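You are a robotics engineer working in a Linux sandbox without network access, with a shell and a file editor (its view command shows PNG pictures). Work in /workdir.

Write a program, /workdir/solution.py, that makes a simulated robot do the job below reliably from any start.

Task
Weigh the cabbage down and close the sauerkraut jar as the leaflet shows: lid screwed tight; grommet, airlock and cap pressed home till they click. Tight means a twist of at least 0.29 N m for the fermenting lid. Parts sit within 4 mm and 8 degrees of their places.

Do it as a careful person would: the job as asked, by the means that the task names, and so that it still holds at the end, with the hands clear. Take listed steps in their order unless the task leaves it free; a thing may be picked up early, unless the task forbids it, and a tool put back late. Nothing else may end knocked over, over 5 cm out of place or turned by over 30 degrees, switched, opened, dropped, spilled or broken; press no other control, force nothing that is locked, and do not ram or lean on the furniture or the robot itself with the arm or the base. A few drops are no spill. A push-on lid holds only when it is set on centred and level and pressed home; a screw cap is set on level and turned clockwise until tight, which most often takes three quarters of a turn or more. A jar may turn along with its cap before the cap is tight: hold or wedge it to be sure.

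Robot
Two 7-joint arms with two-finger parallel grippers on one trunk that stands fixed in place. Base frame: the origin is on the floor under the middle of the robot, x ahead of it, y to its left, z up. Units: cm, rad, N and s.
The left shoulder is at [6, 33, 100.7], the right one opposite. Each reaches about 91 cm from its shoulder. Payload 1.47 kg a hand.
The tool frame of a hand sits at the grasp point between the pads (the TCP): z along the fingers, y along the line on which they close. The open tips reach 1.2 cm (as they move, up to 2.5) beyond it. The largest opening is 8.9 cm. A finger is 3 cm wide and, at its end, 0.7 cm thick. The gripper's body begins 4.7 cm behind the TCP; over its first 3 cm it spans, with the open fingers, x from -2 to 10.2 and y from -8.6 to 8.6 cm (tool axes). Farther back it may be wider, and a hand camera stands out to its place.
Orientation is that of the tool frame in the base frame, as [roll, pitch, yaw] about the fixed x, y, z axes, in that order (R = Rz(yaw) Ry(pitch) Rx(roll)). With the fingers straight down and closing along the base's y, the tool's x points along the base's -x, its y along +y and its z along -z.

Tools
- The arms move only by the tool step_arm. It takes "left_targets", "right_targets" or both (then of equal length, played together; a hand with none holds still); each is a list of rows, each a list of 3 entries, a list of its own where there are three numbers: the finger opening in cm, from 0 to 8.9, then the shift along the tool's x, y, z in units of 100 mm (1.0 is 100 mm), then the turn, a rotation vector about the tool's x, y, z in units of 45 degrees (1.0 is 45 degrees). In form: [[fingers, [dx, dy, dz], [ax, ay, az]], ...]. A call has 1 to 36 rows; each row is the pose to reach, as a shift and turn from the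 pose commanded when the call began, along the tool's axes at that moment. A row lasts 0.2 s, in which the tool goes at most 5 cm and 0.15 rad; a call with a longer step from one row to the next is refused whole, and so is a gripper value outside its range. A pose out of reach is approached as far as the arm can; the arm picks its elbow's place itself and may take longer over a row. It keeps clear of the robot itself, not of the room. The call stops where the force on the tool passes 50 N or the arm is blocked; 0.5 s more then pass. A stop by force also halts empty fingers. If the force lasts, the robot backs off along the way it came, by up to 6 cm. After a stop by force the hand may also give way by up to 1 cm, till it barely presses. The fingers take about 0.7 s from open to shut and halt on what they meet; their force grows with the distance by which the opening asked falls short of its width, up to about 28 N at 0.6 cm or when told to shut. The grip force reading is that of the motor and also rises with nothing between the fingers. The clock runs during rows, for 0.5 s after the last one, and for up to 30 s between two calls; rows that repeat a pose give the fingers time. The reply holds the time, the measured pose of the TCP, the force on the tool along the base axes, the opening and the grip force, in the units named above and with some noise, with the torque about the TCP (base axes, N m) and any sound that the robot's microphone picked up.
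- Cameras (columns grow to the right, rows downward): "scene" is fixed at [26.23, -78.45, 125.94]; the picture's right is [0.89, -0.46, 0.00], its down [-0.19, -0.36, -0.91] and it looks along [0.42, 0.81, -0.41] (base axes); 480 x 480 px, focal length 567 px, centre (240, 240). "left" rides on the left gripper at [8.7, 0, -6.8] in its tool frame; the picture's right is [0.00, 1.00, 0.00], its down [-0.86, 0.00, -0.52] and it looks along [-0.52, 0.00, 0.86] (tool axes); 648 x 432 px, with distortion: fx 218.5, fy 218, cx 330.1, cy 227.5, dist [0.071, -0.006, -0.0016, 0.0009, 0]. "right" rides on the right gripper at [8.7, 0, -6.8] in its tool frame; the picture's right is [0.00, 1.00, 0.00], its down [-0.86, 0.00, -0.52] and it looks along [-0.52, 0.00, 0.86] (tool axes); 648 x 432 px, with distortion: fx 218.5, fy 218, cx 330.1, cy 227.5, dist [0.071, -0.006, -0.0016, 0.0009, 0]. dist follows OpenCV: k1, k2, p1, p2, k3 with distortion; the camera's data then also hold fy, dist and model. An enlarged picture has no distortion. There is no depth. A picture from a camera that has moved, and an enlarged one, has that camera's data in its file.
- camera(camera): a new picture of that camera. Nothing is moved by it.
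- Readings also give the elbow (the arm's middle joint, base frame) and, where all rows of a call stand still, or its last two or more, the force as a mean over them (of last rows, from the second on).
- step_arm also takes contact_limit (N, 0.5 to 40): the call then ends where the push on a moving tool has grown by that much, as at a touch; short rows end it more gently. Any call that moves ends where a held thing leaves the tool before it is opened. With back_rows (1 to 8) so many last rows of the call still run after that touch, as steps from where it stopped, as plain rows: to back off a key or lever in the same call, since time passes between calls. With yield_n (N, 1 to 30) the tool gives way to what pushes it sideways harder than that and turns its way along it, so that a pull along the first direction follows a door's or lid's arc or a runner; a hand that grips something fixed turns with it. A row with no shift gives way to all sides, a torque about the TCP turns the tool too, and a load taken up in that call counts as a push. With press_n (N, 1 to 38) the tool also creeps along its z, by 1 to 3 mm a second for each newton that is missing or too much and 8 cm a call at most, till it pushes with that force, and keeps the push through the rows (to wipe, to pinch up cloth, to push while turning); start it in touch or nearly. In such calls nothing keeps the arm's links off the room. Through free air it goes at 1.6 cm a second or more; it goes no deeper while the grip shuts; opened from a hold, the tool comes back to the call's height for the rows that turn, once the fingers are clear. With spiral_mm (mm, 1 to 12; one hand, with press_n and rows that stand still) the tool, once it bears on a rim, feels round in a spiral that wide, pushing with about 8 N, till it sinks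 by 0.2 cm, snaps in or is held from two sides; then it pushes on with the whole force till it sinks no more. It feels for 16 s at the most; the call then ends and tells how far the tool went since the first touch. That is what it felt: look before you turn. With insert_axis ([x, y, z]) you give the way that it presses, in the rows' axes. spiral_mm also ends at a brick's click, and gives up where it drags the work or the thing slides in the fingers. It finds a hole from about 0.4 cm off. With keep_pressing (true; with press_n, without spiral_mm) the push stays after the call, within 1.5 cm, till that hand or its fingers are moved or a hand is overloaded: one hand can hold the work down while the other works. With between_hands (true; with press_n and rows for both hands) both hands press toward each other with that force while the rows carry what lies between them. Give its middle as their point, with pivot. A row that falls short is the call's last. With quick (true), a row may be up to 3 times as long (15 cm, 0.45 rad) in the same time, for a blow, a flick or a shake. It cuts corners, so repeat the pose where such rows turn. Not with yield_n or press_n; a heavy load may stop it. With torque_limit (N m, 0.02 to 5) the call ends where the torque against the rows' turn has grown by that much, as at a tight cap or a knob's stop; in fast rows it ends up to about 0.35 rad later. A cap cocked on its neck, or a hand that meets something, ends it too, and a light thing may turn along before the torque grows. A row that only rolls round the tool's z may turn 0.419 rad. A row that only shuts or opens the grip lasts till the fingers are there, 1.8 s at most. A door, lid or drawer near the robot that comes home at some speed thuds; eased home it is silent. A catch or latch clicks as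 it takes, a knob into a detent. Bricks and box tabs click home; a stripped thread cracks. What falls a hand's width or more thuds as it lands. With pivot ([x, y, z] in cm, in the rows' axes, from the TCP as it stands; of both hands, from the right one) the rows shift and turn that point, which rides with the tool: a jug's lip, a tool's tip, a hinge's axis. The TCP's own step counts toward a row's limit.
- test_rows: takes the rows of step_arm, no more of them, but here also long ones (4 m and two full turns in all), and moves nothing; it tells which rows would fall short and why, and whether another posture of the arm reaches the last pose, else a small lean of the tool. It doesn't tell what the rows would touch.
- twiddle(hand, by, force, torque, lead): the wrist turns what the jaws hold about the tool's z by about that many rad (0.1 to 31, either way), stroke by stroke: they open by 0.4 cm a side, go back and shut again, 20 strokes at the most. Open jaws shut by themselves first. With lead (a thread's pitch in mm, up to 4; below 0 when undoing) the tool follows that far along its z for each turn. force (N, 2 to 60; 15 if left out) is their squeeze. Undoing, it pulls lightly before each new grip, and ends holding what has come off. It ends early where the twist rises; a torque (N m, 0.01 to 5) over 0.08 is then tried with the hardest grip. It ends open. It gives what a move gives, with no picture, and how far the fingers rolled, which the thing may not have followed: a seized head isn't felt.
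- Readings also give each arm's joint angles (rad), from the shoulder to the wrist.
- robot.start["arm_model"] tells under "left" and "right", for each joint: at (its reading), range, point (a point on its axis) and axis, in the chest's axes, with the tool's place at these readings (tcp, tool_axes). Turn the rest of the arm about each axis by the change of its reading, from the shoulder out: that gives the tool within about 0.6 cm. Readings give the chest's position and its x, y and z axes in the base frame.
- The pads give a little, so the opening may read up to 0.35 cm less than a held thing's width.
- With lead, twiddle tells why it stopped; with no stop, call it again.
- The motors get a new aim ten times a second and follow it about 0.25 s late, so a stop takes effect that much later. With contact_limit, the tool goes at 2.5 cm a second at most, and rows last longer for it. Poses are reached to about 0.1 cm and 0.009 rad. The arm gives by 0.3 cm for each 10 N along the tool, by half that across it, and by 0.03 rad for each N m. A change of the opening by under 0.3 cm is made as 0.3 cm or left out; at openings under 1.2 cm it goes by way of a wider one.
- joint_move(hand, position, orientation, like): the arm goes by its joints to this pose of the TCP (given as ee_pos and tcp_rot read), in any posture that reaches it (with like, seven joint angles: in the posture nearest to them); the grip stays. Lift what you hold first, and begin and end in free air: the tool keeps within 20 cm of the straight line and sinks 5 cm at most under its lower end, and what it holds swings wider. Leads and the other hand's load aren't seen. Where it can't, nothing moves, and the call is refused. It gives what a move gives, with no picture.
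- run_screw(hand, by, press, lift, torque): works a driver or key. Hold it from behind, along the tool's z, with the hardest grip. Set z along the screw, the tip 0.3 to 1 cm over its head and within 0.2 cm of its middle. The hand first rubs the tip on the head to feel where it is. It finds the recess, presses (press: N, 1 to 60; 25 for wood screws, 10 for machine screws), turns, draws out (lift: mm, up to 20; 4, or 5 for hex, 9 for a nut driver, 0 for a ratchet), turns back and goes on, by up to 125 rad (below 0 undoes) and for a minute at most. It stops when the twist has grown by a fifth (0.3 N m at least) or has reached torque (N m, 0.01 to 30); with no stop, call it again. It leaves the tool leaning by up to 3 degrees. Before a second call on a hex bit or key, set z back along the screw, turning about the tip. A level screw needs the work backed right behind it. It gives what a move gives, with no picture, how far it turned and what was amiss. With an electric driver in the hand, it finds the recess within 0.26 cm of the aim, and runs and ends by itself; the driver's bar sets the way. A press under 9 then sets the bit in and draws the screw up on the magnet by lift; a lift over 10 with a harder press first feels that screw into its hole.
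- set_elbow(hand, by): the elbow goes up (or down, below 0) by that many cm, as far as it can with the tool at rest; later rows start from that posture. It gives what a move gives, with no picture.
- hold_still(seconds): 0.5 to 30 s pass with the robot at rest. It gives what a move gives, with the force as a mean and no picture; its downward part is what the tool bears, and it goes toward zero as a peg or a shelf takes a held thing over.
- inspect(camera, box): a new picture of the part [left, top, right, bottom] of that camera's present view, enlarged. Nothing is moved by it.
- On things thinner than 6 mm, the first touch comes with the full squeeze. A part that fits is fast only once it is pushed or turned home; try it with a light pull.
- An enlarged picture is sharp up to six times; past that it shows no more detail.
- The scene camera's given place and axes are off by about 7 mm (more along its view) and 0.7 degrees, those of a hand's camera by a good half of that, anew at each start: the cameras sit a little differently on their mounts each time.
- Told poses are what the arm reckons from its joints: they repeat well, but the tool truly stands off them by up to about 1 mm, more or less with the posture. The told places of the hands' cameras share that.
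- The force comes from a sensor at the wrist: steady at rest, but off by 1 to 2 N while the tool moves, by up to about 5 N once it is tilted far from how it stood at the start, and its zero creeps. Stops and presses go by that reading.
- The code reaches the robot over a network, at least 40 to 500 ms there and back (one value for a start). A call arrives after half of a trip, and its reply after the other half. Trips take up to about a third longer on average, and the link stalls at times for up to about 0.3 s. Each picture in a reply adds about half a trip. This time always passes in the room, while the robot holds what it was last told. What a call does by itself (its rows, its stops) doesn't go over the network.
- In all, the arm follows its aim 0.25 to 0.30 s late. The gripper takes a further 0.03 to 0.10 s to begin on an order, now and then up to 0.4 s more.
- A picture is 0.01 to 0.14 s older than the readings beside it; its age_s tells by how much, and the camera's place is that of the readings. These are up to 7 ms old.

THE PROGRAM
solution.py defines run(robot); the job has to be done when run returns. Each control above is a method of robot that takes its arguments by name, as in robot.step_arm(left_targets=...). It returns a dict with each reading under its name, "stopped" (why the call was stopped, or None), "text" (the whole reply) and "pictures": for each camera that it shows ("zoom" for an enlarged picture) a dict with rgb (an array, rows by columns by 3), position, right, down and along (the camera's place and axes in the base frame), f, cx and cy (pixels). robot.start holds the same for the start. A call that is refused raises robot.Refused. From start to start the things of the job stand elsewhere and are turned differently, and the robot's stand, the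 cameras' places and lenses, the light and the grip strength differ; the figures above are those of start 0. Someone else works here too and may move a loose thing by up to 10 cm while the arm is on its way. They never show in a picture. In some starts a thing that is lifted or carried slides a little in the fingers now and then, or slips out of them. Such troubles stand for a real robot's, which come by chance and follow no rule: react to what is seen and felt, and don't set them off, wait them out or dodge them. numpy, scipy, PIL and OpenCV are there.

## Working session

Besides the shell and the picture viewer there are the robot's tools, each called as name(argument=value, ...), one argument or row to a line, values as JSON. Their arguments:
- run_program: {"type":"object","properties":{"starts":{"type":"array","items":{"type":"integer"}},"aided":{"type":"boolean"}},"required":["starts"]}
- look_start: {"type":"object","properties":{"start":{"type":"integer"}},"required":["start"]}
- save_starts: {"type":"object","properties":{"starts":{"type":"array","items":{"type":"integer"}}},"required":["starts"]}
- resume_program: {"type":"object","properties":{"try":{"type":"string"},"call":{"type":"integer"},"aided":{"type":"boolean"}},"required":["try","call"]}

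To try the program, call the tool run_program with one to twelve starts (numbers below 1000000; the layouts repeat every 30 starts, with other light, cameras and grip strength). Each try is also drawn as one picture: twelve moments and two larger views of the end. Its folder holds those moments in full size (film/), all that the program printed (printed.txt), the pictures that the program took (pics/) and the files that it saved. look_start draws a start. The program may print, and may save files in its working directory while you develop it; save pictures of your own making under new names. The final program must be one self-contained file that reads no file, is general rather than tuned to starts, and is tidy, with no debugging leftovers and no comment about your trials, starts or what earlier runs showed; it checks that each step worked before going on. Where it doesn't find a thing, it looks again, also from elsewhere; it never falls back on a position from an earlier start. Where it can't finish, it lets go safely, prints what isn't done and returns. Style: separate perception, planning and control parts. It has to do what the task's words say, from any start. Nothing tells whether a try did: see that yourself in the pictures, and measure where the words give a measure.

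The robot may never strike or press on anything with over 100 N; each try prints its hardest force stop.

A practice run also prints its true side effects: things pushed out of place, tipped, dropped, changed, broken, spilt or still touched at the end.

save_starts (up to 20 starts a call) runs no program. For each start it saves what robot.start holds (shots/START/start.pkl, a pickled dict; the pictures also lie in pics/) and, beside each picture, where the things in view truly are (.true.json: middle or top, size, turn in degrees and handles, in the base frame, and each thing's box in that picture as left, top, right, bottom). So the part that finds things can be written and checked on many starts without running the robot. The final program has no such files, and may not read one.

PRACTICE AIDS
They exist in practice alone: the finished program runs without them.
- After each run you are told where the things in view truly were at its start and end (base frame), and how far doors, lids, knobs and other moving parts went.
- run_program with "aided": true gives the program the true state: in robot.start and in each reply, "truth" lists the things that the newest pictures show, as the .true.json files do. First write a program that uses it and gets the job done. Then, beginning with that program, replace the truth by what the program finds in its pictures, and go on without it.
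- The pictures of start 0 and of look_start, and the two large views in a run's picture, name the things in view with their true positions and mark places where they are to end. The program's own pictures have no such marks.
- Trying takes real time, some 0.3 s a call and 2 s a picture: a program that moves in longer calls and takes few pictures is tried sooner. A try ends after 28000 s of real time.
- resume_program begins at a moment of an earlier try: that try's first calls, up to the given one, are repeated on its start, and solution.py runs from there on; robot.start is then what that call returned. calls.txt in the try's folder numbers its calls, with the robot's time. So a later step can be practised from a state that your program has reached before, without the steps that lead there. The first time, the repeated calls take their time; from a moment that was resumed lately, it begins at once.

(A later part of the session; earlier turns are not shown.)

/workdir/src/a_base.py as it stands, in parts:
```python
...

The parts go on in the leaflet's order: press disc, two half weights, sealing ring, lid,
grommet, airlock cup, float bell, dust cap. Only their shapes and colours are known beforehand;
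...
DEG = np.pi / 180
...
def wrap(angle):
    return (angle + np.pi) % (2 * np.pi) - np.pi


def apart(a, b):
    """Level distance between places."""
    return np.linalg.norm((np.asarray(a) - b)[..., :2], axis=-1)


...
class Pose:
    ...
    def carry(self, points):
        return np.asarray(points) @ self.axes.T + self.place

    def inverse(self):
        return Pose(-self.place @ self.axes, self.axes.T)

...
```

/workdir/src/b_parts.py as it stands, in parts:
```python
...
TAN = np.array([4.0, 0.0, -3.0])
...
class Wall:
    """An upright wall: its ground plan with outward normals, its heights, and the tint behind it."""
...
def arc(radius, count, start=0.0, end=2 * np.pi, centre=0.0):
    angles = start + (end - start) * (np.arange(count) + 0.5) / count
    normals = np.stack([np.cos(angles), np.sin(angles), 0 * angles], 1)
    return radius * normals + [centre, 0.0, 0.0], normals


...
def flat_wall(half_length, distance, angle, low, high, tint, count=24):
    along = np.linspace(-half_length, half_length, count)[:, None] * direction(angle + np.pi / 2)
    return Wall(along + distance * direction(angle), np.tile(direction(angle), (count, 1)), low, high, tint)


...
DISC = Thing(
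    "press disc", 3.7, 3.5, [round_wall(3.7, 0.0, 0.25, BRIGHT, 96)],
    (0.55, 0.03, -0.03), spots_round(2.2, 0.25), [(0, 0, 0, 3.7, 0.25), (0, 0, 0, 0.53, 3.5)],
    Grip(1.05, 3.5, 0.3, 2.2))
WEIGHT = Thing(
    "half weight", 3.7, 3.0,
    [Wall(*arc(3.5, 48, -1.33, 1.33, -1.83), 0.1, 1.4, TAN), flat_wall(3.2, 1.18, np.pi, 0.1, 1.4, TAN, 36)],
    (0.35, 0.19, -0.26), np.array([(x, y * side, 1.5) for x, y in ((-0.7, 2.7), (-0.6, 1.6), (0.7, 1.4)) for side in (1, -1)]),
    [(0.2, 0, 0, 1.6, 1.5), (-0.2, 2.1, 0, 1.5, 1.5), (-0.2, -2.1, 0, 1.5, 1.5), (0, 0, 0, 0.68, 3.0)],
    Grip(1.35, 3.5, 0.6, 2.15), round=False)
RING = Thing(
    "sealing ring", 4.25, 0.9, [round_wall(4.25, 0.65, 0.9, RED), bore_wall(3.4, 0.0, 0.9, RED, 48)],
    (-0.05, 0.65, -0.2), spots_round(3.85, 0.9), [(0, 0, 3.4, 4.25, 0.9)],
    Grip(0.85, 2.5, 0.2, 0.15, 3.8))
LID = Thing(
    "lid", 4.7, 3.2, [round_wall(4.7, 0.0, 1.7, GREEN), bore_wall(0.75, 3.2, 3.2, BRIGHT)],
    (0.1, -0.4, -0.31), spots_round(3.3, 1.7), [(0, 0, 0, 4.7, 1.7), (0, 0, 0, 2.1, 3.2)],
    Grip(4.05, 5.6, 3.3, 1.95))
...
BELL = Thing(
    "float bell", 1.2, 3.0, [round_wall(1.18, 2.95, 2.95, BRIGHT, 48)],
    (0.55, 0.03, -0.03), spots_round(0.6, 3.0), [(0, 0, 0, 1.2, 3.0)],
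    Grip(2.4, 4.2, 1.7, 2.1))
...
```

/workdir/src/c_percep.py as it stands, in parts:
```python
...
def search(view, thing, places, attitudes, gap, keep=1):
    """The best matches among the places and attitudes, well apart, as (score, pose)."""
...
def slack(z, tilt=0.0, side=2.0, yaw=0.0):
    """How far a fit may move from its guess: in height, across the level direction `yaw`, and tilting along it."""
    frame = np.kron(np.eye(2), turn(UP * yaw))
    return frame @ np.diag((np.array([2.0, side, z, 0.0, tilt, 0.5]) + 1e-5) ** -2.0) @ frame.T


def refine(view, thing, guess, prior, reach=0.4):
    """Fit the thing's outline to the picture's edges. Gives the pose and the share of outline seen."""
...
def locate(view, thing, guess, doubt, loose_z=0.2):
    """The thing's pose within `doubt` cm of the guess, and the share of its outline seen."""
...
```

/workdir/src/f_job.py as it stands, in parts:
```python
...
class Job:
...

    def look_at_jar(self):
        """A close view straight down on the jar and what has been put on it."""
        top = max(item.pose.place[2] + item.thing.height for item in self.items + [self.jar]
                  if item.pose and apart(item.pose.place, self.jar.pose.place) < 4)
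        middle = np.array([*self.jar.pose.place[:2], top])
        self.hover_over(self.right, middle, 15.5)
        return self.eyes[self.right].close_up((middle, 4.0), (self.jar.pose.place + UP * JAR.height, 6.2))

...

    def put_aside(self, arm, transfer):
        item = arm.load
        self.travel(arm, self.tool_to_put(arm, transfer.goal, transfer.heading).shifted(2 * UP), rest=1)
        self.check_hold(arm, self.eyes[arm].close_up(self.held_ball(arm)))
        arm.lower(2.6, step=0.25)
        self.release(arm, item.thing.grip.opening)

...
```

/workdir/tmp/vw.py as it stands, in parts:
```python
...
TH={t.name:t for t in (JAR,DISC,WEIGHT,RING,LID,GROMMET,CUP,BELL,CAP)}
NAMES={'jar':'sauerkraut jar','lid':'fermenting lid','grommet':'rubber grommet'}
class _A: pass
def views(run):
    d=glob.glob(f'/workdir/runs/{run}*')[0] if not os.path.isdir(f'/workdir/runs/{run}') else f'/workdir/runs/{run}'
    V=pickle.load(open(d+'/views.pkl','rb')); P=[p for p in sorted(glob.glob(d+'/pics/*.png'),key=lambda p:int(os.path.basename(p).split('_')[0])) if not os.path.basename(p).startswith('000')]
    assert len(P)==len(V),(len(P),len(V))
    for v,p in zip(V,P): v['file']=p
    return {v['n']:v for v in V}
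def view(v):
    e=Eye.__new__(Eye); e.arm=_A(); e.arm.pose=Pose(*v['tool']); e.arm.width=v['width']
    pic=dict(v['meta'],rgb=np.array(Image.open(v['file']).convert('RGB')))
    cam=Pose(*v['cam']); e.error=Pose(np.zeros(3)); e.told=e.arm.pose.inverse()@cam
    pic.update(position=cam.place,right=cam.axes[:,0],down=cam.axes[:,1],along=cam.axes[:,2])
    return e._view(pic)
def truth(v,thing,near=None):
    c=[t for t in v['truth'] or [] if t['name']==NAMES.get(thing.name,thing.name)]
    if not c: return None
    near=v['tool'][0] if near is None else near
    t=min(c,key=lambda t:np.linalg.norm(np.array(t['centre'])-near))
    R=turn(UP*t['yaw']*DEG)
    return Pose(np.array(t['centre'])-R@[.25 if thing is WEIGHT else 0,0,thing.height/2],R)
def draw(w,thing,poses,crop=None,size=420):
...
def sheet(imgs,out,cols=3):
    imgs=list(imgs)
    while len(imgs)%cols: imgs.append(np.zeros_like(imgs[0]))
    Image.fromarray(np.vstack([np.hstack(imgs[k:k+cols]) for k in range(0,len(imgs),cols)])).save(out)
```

```bash
cd /workdir; cat > tmp/an.py <<'EOF'
"""anomalies in the dev logs of a run"""
import sys,glob,re,numpy as np
for d in sorted(glob.glob(f'/workdir/runs/{sys.argv[1]}*')):
    print('#####',d.split('/')[-1]); L=open(d+'/printed.txt').read().split('\n'); tz=[]; last=''; snaps=[]
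    for i,l in enumerate(L):
        show=False
        m=re.search(r'\] (\S+) +.*? s (\d\.\d+) d \[(.*?)\].*?(?:err \[(.*?)\] Ttilt (\S+))?(?: Tyaw (\S+))?\s*$',l)
        if m:
            who=m[1]; s=float(m[2]); dd=np.array(m[3].split(),float); e=np.array(m[4].split(),float) if m[4] else np.zeros(3)
            if who=='sight': show=s<.7
            else:
                show=s<(.5 if who=='line_up' else .7) or np.abs(e[:2]).max()>.16 or abs(e[2])>.22 or (m[5] not in(None,'0','1')) or (who in('HELD','inspect_fit') and np.abs(dd).max()>.22)
                if m[6]:
                    y=float(re.search(r' yaw (\S+)',l)[1]); 
                    if abs((y-float(m[6])+180)%360-180)>1.5 and who!='notice': show=True
                    if who=='inspect_fit' and abs(abs(y)-90)>2.5: show=True
        elif 'Tz' in l: tz.append(re.search(r'Tz (\S+)',l)[1])
        elif 'push [' in l: pass
        elif 'heard: snap' in l: snaps.append(re.sub(r'push \[ *\S+ +\S+ +(\S+?) *\] z \S+',r'\1N',L[i+1].strip())+(' BLK' if 'blocked' in l else '')+(' !'+l if 'pop' in l else ''))
        elif l.startswith('      ['): show='CONTACT' not in l and 'torque grew' not in l
        elif l.startswith('   UNW'): show=True
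        elif l.startswith(('   ','==','cpu')): show=False
        else: show=bool(l.strip())
        if l.startswith('== fit'): last=l
        if show: print(re.sub(r' +',' ',l)[:170])
    print('  Tz',' '.join(tz[-14:]),'| snaps',snaps)
EOF
python3 tmp/an.py 029 | head -90
```

```text
##### 029_start0
 [73] pick_up weight [62.42 12.59 75.17] s 0.00 d [-0.1 0. 0. ] tilt 0.0 yaw -86.2 err [-0.17 5.74 0.17] Ttilt 0 Tyaw -102.0
Trying again: the half weight is no longer between the fingers.
 [76] notice weight [62.52 12.59 75.17] s 0.00 d [0. 0. 0.] tilt 0.0 yaw -90.2 err [-0.09 5.74 0.17] Ttilt 0 Tyaw -102.0
 [86] HELD weight [62.48 3.69 76.92] s 0.95 d [ 0. -0.05 0.05] tilt 0.1 yaw 107.5 err [ 0.1 -0.17 0.22] Ttilt 0 Tyaw 108.0
 [93] notice weight [62.45 3.83 75.28] s 1.00 d [-0.05 0.07 0.09] tilt 0.1 yaw 107.9 err [-0.03 -0.03 0.28] Ttilt 0 Tyaw 108.0
 [96] pick_up weight [62.47 3.87 75.28] s 0.90 d [ 0.02 0.04 -0.01] tilt 0.1 yaw 107.6 err [-0. 0.01 0.27] Ttilt 0 Tyaw 108.0
 [100] HELD weight [ 78.05 -10.57 89.43] s 0.86 d [-0.05 -0.03 0.01] tilt 0.1 yaw 90.9 err [-0.05 -0.02 0.33] Ttilt 1 Tyaw 90.0
 [107] inspect_fit weight [81.81 -7.39 84.18] s 0.95 d [ 0.3 -0.2 0.28] tilt 0.0 yaw 89.8 err [ 0.01 -0.04 0.28] Ttilt 0 Tyaw 90.0
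The half weight does not sit right yet.
 [109] notice weight [81.75 -7.38 84.22] s 0.96 d [-0.06 0. 0.03] tilt 0.0 yaw 90.8 err [-0.05 -0.03 0.32] Ttilt 0 Tyaw 90.0
 [113] pick_up weight [81.77 -7.34 84.22] s 0.94 d [0.02 0.04 0. ] tilt 0.0 yaw 90.4 err [-0.03 0.01 0.32] Ttilt 0 Tyaw 90.0
 [117] HELD weight [ 81.06 -10.3 89.47] s 0.86 d [0.01 0.01 0.03] tilt 0.2 yaw 89.4 err [-0.04 -0.04 0.37] Ttilt 0 Tyaw 90.0
 [128] inspect_fit weight [81.58 -7.28 84.17] s 1.00 d [ 0.06 -0.09 0.26] tilt 0.0 yaw 90.0 err [-0.02 -0.03 0.27] Ttilt 0 Tyaw 90.0
 [292] pick_up at bell [ 60.57 -29.15 75.03] s 0.31 d [ 0.58 -0.06 0. ] tilt 0.0 err [ 0.57 -0.15 0.03] Ttilt 0
Trying again: the float bell is no longer between the fingers.
The jar is closed.
  Tz -0.06 0.03 -0.07 0.01 -0.16 0.19 0.17 0.22 0.19 0.16 0.41 0.4 0.45 0.52 | snaps ['21.54N lag 3.24', '21.67N lag 3.37', '19.91N lag 3.22']
##### 029_start11
 [48] notice weight [63.22 12.71 75.04] s 0.79 d [0.59 0.05 0. ] tilt 0.0 yaw -70.2 err [0.8 0.07 0.04] Ttilt 0 Tyaw -90.0
 [52] pick_up weight [73.01 12.73 75.15] s 0.92 d [-0.06 0.06 0. ] tilt 0.0 yaw -92.2 err [-0. 0.08 0.15] Ttilt 0 Tyaw -90.0
 [77] HELD weight [62.06 10.4 77.06] s 1.00 d [-0.01 0.01 0. ] tilt 0.3 yaw 150.3 err [ 0.14 -0.07 0.26] Ttilt 0 Tyaw 150.0
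 [84] notice weight [62.03 10.49 75.3 ] s 1.00 d [-0.04 0.02 0.12] tilt 0.2 yaw 149.9 err [0.12 0.02 0.3 ] Ttilt 0 Tyaw 150.0
 [87] pick_up weight [61.89 10.44 75.29] s 0.77 d [-0.15 -0.05 -0. ] tilt 0.2 yaw 149.9 err [-0.03 -0.03 0.29] Ttilt 0 Tyaw 150.0
 [91] HELD weight [ 77.52 -10.91 89.32] s 0.68 d [-0.03 0. -0.06] tilt 0.1 yaw 90.5 err [-0.08 0.04 0.31] Ttilt 1 Tyaw 91.0
 [99] inspect_fit weight [81.66 -7.08 84.14] s 0.98 d [0.17 0.05 0.23] tilt 0.0 yaw 90.4 err [0.06 0.07 0.24] Ttilt 0 Tyaw 91.0
 [119] inspect_fit ng ring [81.63 -8.89 87.34] s 0.86 d [0.05 0.11 0.38] tilt 0.0 err [0.13 0.11 0.09] Ttilt 5
 [129] line_up ng ring [81.62 -8.88 87.34] s 0.57 d [-0.01 0.01 0. ] tilt 0.0 err [0.12 0.12 0.09] Ttilt 5
 [141] inspect_fit lid [81.55 -9.01 86.93] s 0.95 d [-0.08 -0.13 -0.41] tilt 0.0 err [ 0.05 -0.01 0.03] Ttilt 0
 [240] pick_up at bell [ 60.71 -28.92 75.04] s 0.25 d [ 0.66 0.11 -0. ] tilt 0.0 err [0.71 0.08 0.04] Ttilt 0
Trying again: the float bell is no longer between the fingers.
 [251] HELD at bell [ 77.69 -10.74 97.64] s 1.00 d [-0.09 -0.01 -0. ] tilt 0.4 err [ 0. -0.03 0.14] Ttilt 3
The dust cap has caught on the rim; lining it up again.
The jar is closed.
  Tz 0.08 0.04 0.08 0.06 0.07 0.05 0.08 0.04 0.09 0.06 0.07 -0.09 0.52 | snaps ['18.19N lag 2.22', '19.25N lag 2.38', '17.7N lag 2.09']
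##### 029_start13
 [33] pick_up ss disc [62.54 3.49 75.04] s 0.54 d [ 0.06 -0.01 0.01] tilt 0.0 err [ 0.04 -0.01 0.09] Ttilt 0
The press disc has caught on the rim; lining it up again.
 [45] HELD ss disc [ 77.59 -10.08 89.2 ] s 0.97 d [-0.03 -0.02 -0.29] tilt 0.3 err [0.1 0.02 0.15] Ttilt 1
 [80] pick_up weight [62.47 12.9 75.21] s 0.96 d [0. 0.23 0.01] tilt 0.0 yaw -89.8 err [-0.03 0.25 0.21] Ttilt 0 Tyaw -90.0
 [85] HELD weight [61.05 9.44 77.09] s 0.90 d [ 0. -0.08 0.12] tilt 0.2 yaw 140.2 err [ 0.06 -0.19 0.29] Ttilt 0 Tyaw 140.0
 [92] notice weight [61.02 9.55 75.37] s 1.00 d [-0.13 0.15 0.11] tilt 0.2 yaw 140.6 err [-0.08 0.02 0.37] Ttilt 0 Tyaw 140.0
 [95] pick_up weight [61.05 9.71 75.36] s 0.94 d [ 0.04 0.16 -0.01] tilt 0.2 yaw 140.5 err [-0.04 0.17 0.36] Ttilt 0 Tyaw 140.0
 [97] ['stopped in row 3 (right hand): the held thing left the tool'] z 82.17
Trying again: the half weight slipped out of the fingers.
 [103] pick_up weight [60.96 9.96 75.04] s 0.64 d [-0.1 0.14 0. ] tilt 0.0 yaw 144.8 err [-0.14 0.1 0.04] Ttilt 0 Tyaw 141.0
 [107] HELD weight [ 80.33 -10.02 89.51] s 0.72 d [-0.01 -0.02 0.02] tilt 0.2 yaw 89.3 err [-0.06 0.13 0.01] Ttilt 0 Tyaw 84.0
 [114] inspect_fit weight [81.67 -7.06 84.21] s 1.00 d [ 0.07 -0.07 0.28] tilt 0.0 yaw 83.5 err [-0. 0.09 0.31] Ttilt 0 Tyaw 83.0
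 [134] pick_up lid [ 62.54 -19.87 75.14] s 0.57 d [ 0.07 -0.06 0.02] tilt 0.0 err [ 0.04 -0.07 0.14] Ttilt 0
 [138] line_up ng ring [81.52 -8.94 87.03] s 0.49 d [-0.01 0.01 0. ] tilt 0.0 err [0.02 0.06 0.18] Ttilt 0
 [244] pick_up at bell [ 60.03 -29.06 74.99] s 0.60 d [ 0.01 -0.02 0. ] tilt 0.0 err [ 0.03 -0.06 -0.01] Ttilt 0
 [254] inspect_fit at bell [81.37 -8.94 91.83] s 0.38 d [-0.21 0.05 0.1 ] tilt 0.0 err [-0.13 0.16 0.23] Ttilt 0
The float bell does not sit right yet.
 [259] pick_up at bell [81.68 -8.56 91.73] s 0.21 d [0.06 0.46 0. ] tilt 0.0 err [0.18 0.54 0.13] Ttilt 0
Trying again: the float bell is no longer between the fingers.
 [265] pick_up at bell [81.66 -9.17 91.73] s 0.48 d [ 0.07 -0.19 -0. ] tilt 0.0 err [ 0.16 -0.07 0.13] Ttilt 0
Trying again: the fingers missed the float bell.
 [273] pick_up at bell [81.67 -9. 91.74] s 0.81 d [ 0.07 0.02 -0. ] tilt 0.0 err [0.17 0.1 0.14] Ttilt 0
Trying again: the fingers missed the float bell.
 [281] pick_up at bell [81.68 -9.16 91.76] s 0.67 d [ 0.08 -0.12 0. ] tilt 0.0 err [ 0.08 -0.06 0.16] Ttilt 0
Trying again: the fingers missed the float bell.
Trying again: the fingers missed the float bell.
 [299] pick_up at bell [81.65 -9.25 91.75] s 0.52 d [ 0.07 -0.24 -0. ] tilt 0.0 err [ 0.05 -0.15 0.15] Ttilt 0
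Trying again: the fingers missed the float bell.
 [307] pick_up at bell [82.02 -9.31 91.75] s 0.19 d [ 0.39 -0.27 -0. ] tilt 0.0 err [ 0.42 -0.21 0.15] Ttilt 0
Trying again: the float bell is no longer between the fingers.
 [313] pick_up at bell [82.14 -8.96 91.75] s 0.33 d [0.51 0.08 0. ] tilt 0.0 err [0.54 0.14 0.15] Ttilt 0
Trying again: the float bell is no longer between the fingers.
Not finished: the float bell could not be picked up. Not fitted: float bell, dust cap.
  Tz -0.02 0.01 0.03 0.03 0.0 0.05 -0.11 0.28 0.44 | snaps ['20.23N lag 2.44', '17.94N lag 2.02']
##### 029_start5
The jar is closed.
  Tz 0.33 0.38 0.23 0.32 0.31 0.18 0.13 0.16 0.16 0.17 0.38 0.4 0.23 0.46 | snaps ['20.37N lag 2.48', '18.57N lag 2.39', '19.54N lag 2.48']
```

```bash
cd /workdir; cat > tmp/t5.py <<'EOF'
exec(open('/workdir/tmp/vw.py').read())
I=[]
for run,n,th in [('029_start13',103,WEIGHT),('029_start13',107,WEIGHT),('029_start13',254,BELL),('029_start0',292,BELL),('029_start13',33,DISC),('029_start13',134,LID),('029_start11',119,RING),('029_start11',91,WEIGHT)]:
    v=views(run)[n]; w=view(v); T=truth(v,th); p,s=locate(w,th,T,0.6,0.03); print(n,T.place,p.place-T.place,s,p.yaw/DEG,T.yaw/DEG)
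    I.append(draw(w,th,[T,p],0.8,380))
sheet(I,'/workdir/tmp/o.png',4)
EOF
python3 tmp/t5.py
```

```text
103 [61.09  9.84 75.  ] [-0.14  0.11  0.  ] 0.6382978723404256 144.96801894421054 141.0
107 [ 80.37 -10.15  89.5 ] [0.16 0.03 0.  ] 0.6764705882352942 84.54617196318965 84.0
254 [81.5 -9.1 91.6] [0.11 0.05 0.  ] 1.0 -71.00000000000001 -71.00000000000001
292 [ 60. -29.  75.] [ 0.56 -0.15 -0.  ] 0.3125 -89.99999999999999 -89.99999999999999
33 [62.5   3.5  74.95] [ 0.05 -0.01  0.  ] 0.543859649122807 -89.99999999999999 -89.99999999999999
134 [ 62.5 -19.8  75. ] [ 0.11 -0.02  0.  ] 0.569620253164557 -89.99999999999999 -89.99999999999999
119 [81.5  -9.   87.25] [0.13 0.13 0.03] 0.9 -101.0 -101.0
91 [ 77.6  -10.95  89.  ] [-0.5  0.1  0. ] 0.0 110.99999999999999 91.0
```

View /workdir/tmp/o.png

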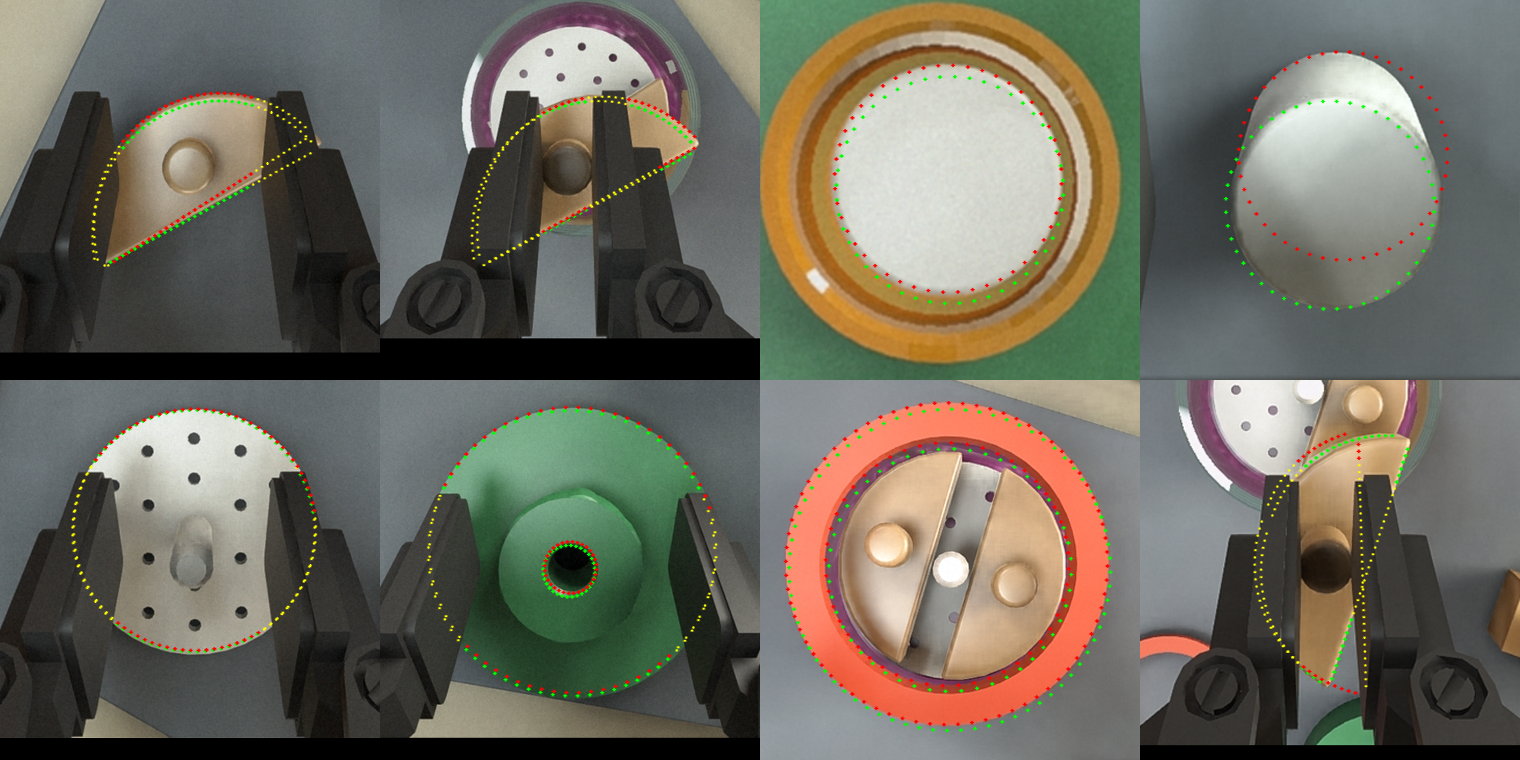

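```bash
cd /workdir; cat > tmp/t7.py <<'EOF'
exec(open('/workdir/tmp/vw.py').read())
S=[]
for run in ['027_start2','029_start0','029_start11','029_start5','029_start13']:
    for n,v in views(run).items():
        if v['who'] not in('pick_up','line_up','put_aside','look_at_jar') or not v['truth']: continue
        w=None
        for t in v['truth']:
            if t['name']!='half weight': continue
            c=np.array(t['centre']); cam=v['cam'][0]
            if apart(c,cam)>5.5 or (v['held'] and v['held'][0]!='half weight') or (v['held'] and apart(c,v['tool'][0])>2.5): continue
            if v['who']=='look_at_jar' and any(u['name'] in('fermenting lid','sealing ring') and u['centre'][2]>85 for u in v['truth']): continue
            w=w or view(v); S.append((run,n,v['who'],w,truth(v,WEIGHT,c)))
print(len(S))
def model(R,c,f,lo,hi): return replace(WEIGHT,walls=[Wall(*arc(R,48,-1.33,1.33,c),lo,hi,TAN),flat_wall(3.2,f,np.pi,lo,hi,TAN,36)])
def ev(th,z=0.1,show=False):
    E=[]
    for run,n,who,w,T in S:
        p,s=refine(w,th,T,slack(z),0.25); e=T.inverse().carry(p.place); E.append([*e,wrap(p.yaw-T.yaw)/DEG,s])
        if show: print(run,n,who,np.array(E[-1]))
    E=np.array(E); return np.r_[E[:,:4].mean(0),E[:,:4].std(0),np.abs(E[:,3]).max(),E[:,4].mean()]
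for R,c,f,lo,hi in [(3.5,-1.83,1.18,.1,1.4),(3.5,-1.83,1.18,0,1.5),(3.5,-1.8,1.2,.05,1.45),(3.5,-1.8,1.2,0,1.5),(3.53,-1.83,1.2,.05,1.45),(3.55,-1.85,1.2,.05,1.45),(3.55,-1.85,1.2,.1,1.4),(3.55,-1.83,1.22,.05,1.45),(3.5,-1.8,1.2,.1,1.5),(3.5,-1.8,1.2,0,1.4)]:
    print(R,c,f,lo,hi,ev(model(R,c,f,lo,hi)))
EOF
python3 tmp/t7.py
```

```text
62
3.5 -1.83 1.18 0.1 1.4 [ 0.02 -0.01  0.02  0.16  0.09  0.13  0.04  2.14 11.59  0.71]
3.5 -1.83 1.18 0 1.5 [ 0.02  0.   -0.   -0.25  0.09  0.18  0.04  1.51  7.5   0.7 ]
3.5 -1.8 1.2 0.05 1.45 [ 0.02  0.01 -0.02 -0.47  0.1   0.24  0.04  1.83  7.48  0.69]
3.5 -1.8 1.2 0 1.5 [ 0.02 -0.01 -0.03 -0.44  0.1   0.21  0.04  2.06  9.29  0.67]
3.53 -1.83 1.2 0.05 1.45 [ 0.02  0.02 -0.03 -0.15  0.1   0.24  0.04  2.26  7.59  0.68]
3.55 -1.85 1.2 0.05 1.45 [ 0.02  0.03 -0.03 -0.02  0.11  0.23  0.04  2.17  8.64  0.68]
3.55 -1.85 1.2 0.1 1.4 [ 0.02  0.02 -0.02  0.02  0.09  0.17  0.04  1.92 10.43  0.69]
3.55 -1.83 1.22 0.05 1.45 [ 0.01  0.04 -0.04 -0.27  0.11  0.27  0.05  2.16  7.69  0.65]
3.5 -1.8 1.2 0.1 1.5 [ 0.02  0.   -0.02 -0.32  0.09  0.17  0.04  1.79  7.13  0.68]
3.5 -1.8 1.2 0 1.4 [ 0.03  0.01 -0.01 -0.18  0.09  0.2   0.04  1.26  4.61  0.69]
```

```bash
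cd /workdir; sed -i 's/^for R,c,f.*/ev(model(3.5,-1.8,1.2,0,1.4),show=True)\nfor R,c,f,lo,hi in []:/' tmp/t7.py; python3 tmp/t7.py | cut -c5- | awk '{print}' | head -70
```

```text
start2 56 pick_up [ 0.1   0.07 -0.08 -0.32  0.77]
start2 60 line_up [-0.06 -0.09 -0.01 -2.81  0.86]
start2 71 look_at_jar [-0.02  0.06 -0.07 -0.04  1.  ]
start2 78 pick_up [-0.02  0.01 -0.06  0.06  1.  ]
start2 82 put_aside [-0.11 -0.04 -0.02 -0.43  1.  ]
start2 93 pick_up [-0.06  0.07 -0.12 -0.37  0.85]
start2 97 line_up [ 0.02  0.07 -0.    0.36  0.81]
start2 107 look_at_jar [ 0.07 -0.08 -0.08 -0.02  0.98]
start2 107 look_at_jar [ 0.04  0.05 -0.08  0.03  1.  ]
start0 53 pick_up [ 0.06 -0.02  0.02 -1.81  0.95]
start0 57 line_up [ 0.11 -0.01 -0.02 -2.33  0.94]
start0 68 look_at_jar [ 0.06  0.06  0.   -0.73  0.87]
start0 96 pick_up [-0.02  0.07 -0.01 -0.44  0.99]
start0 100 line_up [-0.08  0.05 -0.03  0.76  1.  ]
start0 107 look_at_jar [-0.01 -0.02  0.04 -0.24  0.95]
start0 107 look_at_jar [0.06 0.06 0.01 0.35 0.87]
start0 113 pick_up [-0.01 -0.    0.01  0.59  0.94]
start0 113 pick_up [ 0.08  0.04  0.02 -0.    0.74]
start0 117 line_up [-0.08 -0.03  0.01 -0.65  0.83]
start0 117 line_up [ 0.12  0.08 -0.    0.64  0.42]
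start0 128 look_at_jar [0.01 0.01 0.04 0.   1.  ]
start0 128 look_at_jar [ 0.11  0.03 -0.    0.32  0.87]
start11 52 pick_up [-0.05 -0.02  0.01 -2.46  0.92]
start11 56 line_up [-0.01 -0.06 -0.   -2.47  0.84]
start11 67 look_at_jar [ 0.03  0.03  0.01 -0.4   0.88]
start11 87 pick_up [-0.05  0.01 -0.1  -0.08  0.87]
start11 91 line_up [ 0.    0.16 -0.   -0.32  0.71]
start11 99 look_at_jar [ 0.11 -0.06  0.02 -0.61  0.96]
start11 99 look_at_jar [-0.02  0.02  0.02 -0.27  0.85]
start5 54 pick_up [-0.07 -0.05 -0.07 -1.04  0.89]
start5 58 line_up [-0.17 -0.04 -0.03 -2.12  0.91]
start5 65 look_at_jar [-0.06  0.   -0.09 -0.49  1.  ]
start5 70 pick_up [-0.07 -0.07  0.03  0.05  1.  ]
start5 74 put_aside [-0.02 -0.02 -0.02  0.2   1.  ]
start5 84 pick_up [ 0.12 -0.02 -0.09  0.16  0.84]
start5 88 line_up [ 0.12  0.12 -0.01 -0.32  0.9 ]
start5 99 look_at_jar [ 0.12 -0.02 -0.06  0.34  1.  ]
start5 99 look_at_jar [-0.04  0.01 -0.09 -0.37  1.  ]
start13 63 pick_up [ 0.05  0.07 -0.01  0.05  0.91]
start13 67 line_up [-0.02 -0.03 -0.03 -1.22  1.  ]
start13 74 look_at_jar [-0.    0.06 -0.01 -0.41  1.  ]
start13 95 pick_up [ 0.11 -0.01  0.05  0.58  0.95]
start13 103 pick_up [ 0.15 -0.04  0.02  2.79  0.71]
start13 107 line_up [ 0.07 -0.13  0.03  0.56  0.86]
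start13 107 line_up [-0.    0.1   0.    0.75  0.39]
start13 114 look_at_jar [0.12 0.01 0.05 0.45 1.  ]
start13 114 look_at_jar [-0.04 -0.03  0.02 -0.03  1.  ]
start13 259 pick_up [ 0.24 -0.12 -0.    3.37  0.12]
start13 259 pick_up [0. 0. 0. 0. 0.]
start13 265 pick_up [-0.05  0.73  0.   -4.61  0.12]
start13 265 pick_up [0. 0. 0. 0. 0.]
start13 273 pick_up [-0.09 -0.1  -0.   -1.66  0.11]
start13 273 pick_up [ 0.32 -0.73 -0.    0.6   0.27]
start13 281 pick_up [0. 0. 0. 0. 0.]
start13 281 pick_up [0. 0. 0. 0. 0.]
start13 289 pick_up [0. 0. 0. 0. 0.]
start13 289 pick_up [ 0.36 -0.56 -0.    3.36  0.24]
start13 299 pick_up [ 0.17  0.93 -0.    1.75  0.17]
start13 299 pick_up [0. 0. 0. 0. 0.]
start13 307 pick_up [0. 0. 0. 0. 0.]
start13 313 pick_up [0. 0. 0. 0. 0.]
start13 313 pick_up [0. 0. 0. 0. 0.]
```

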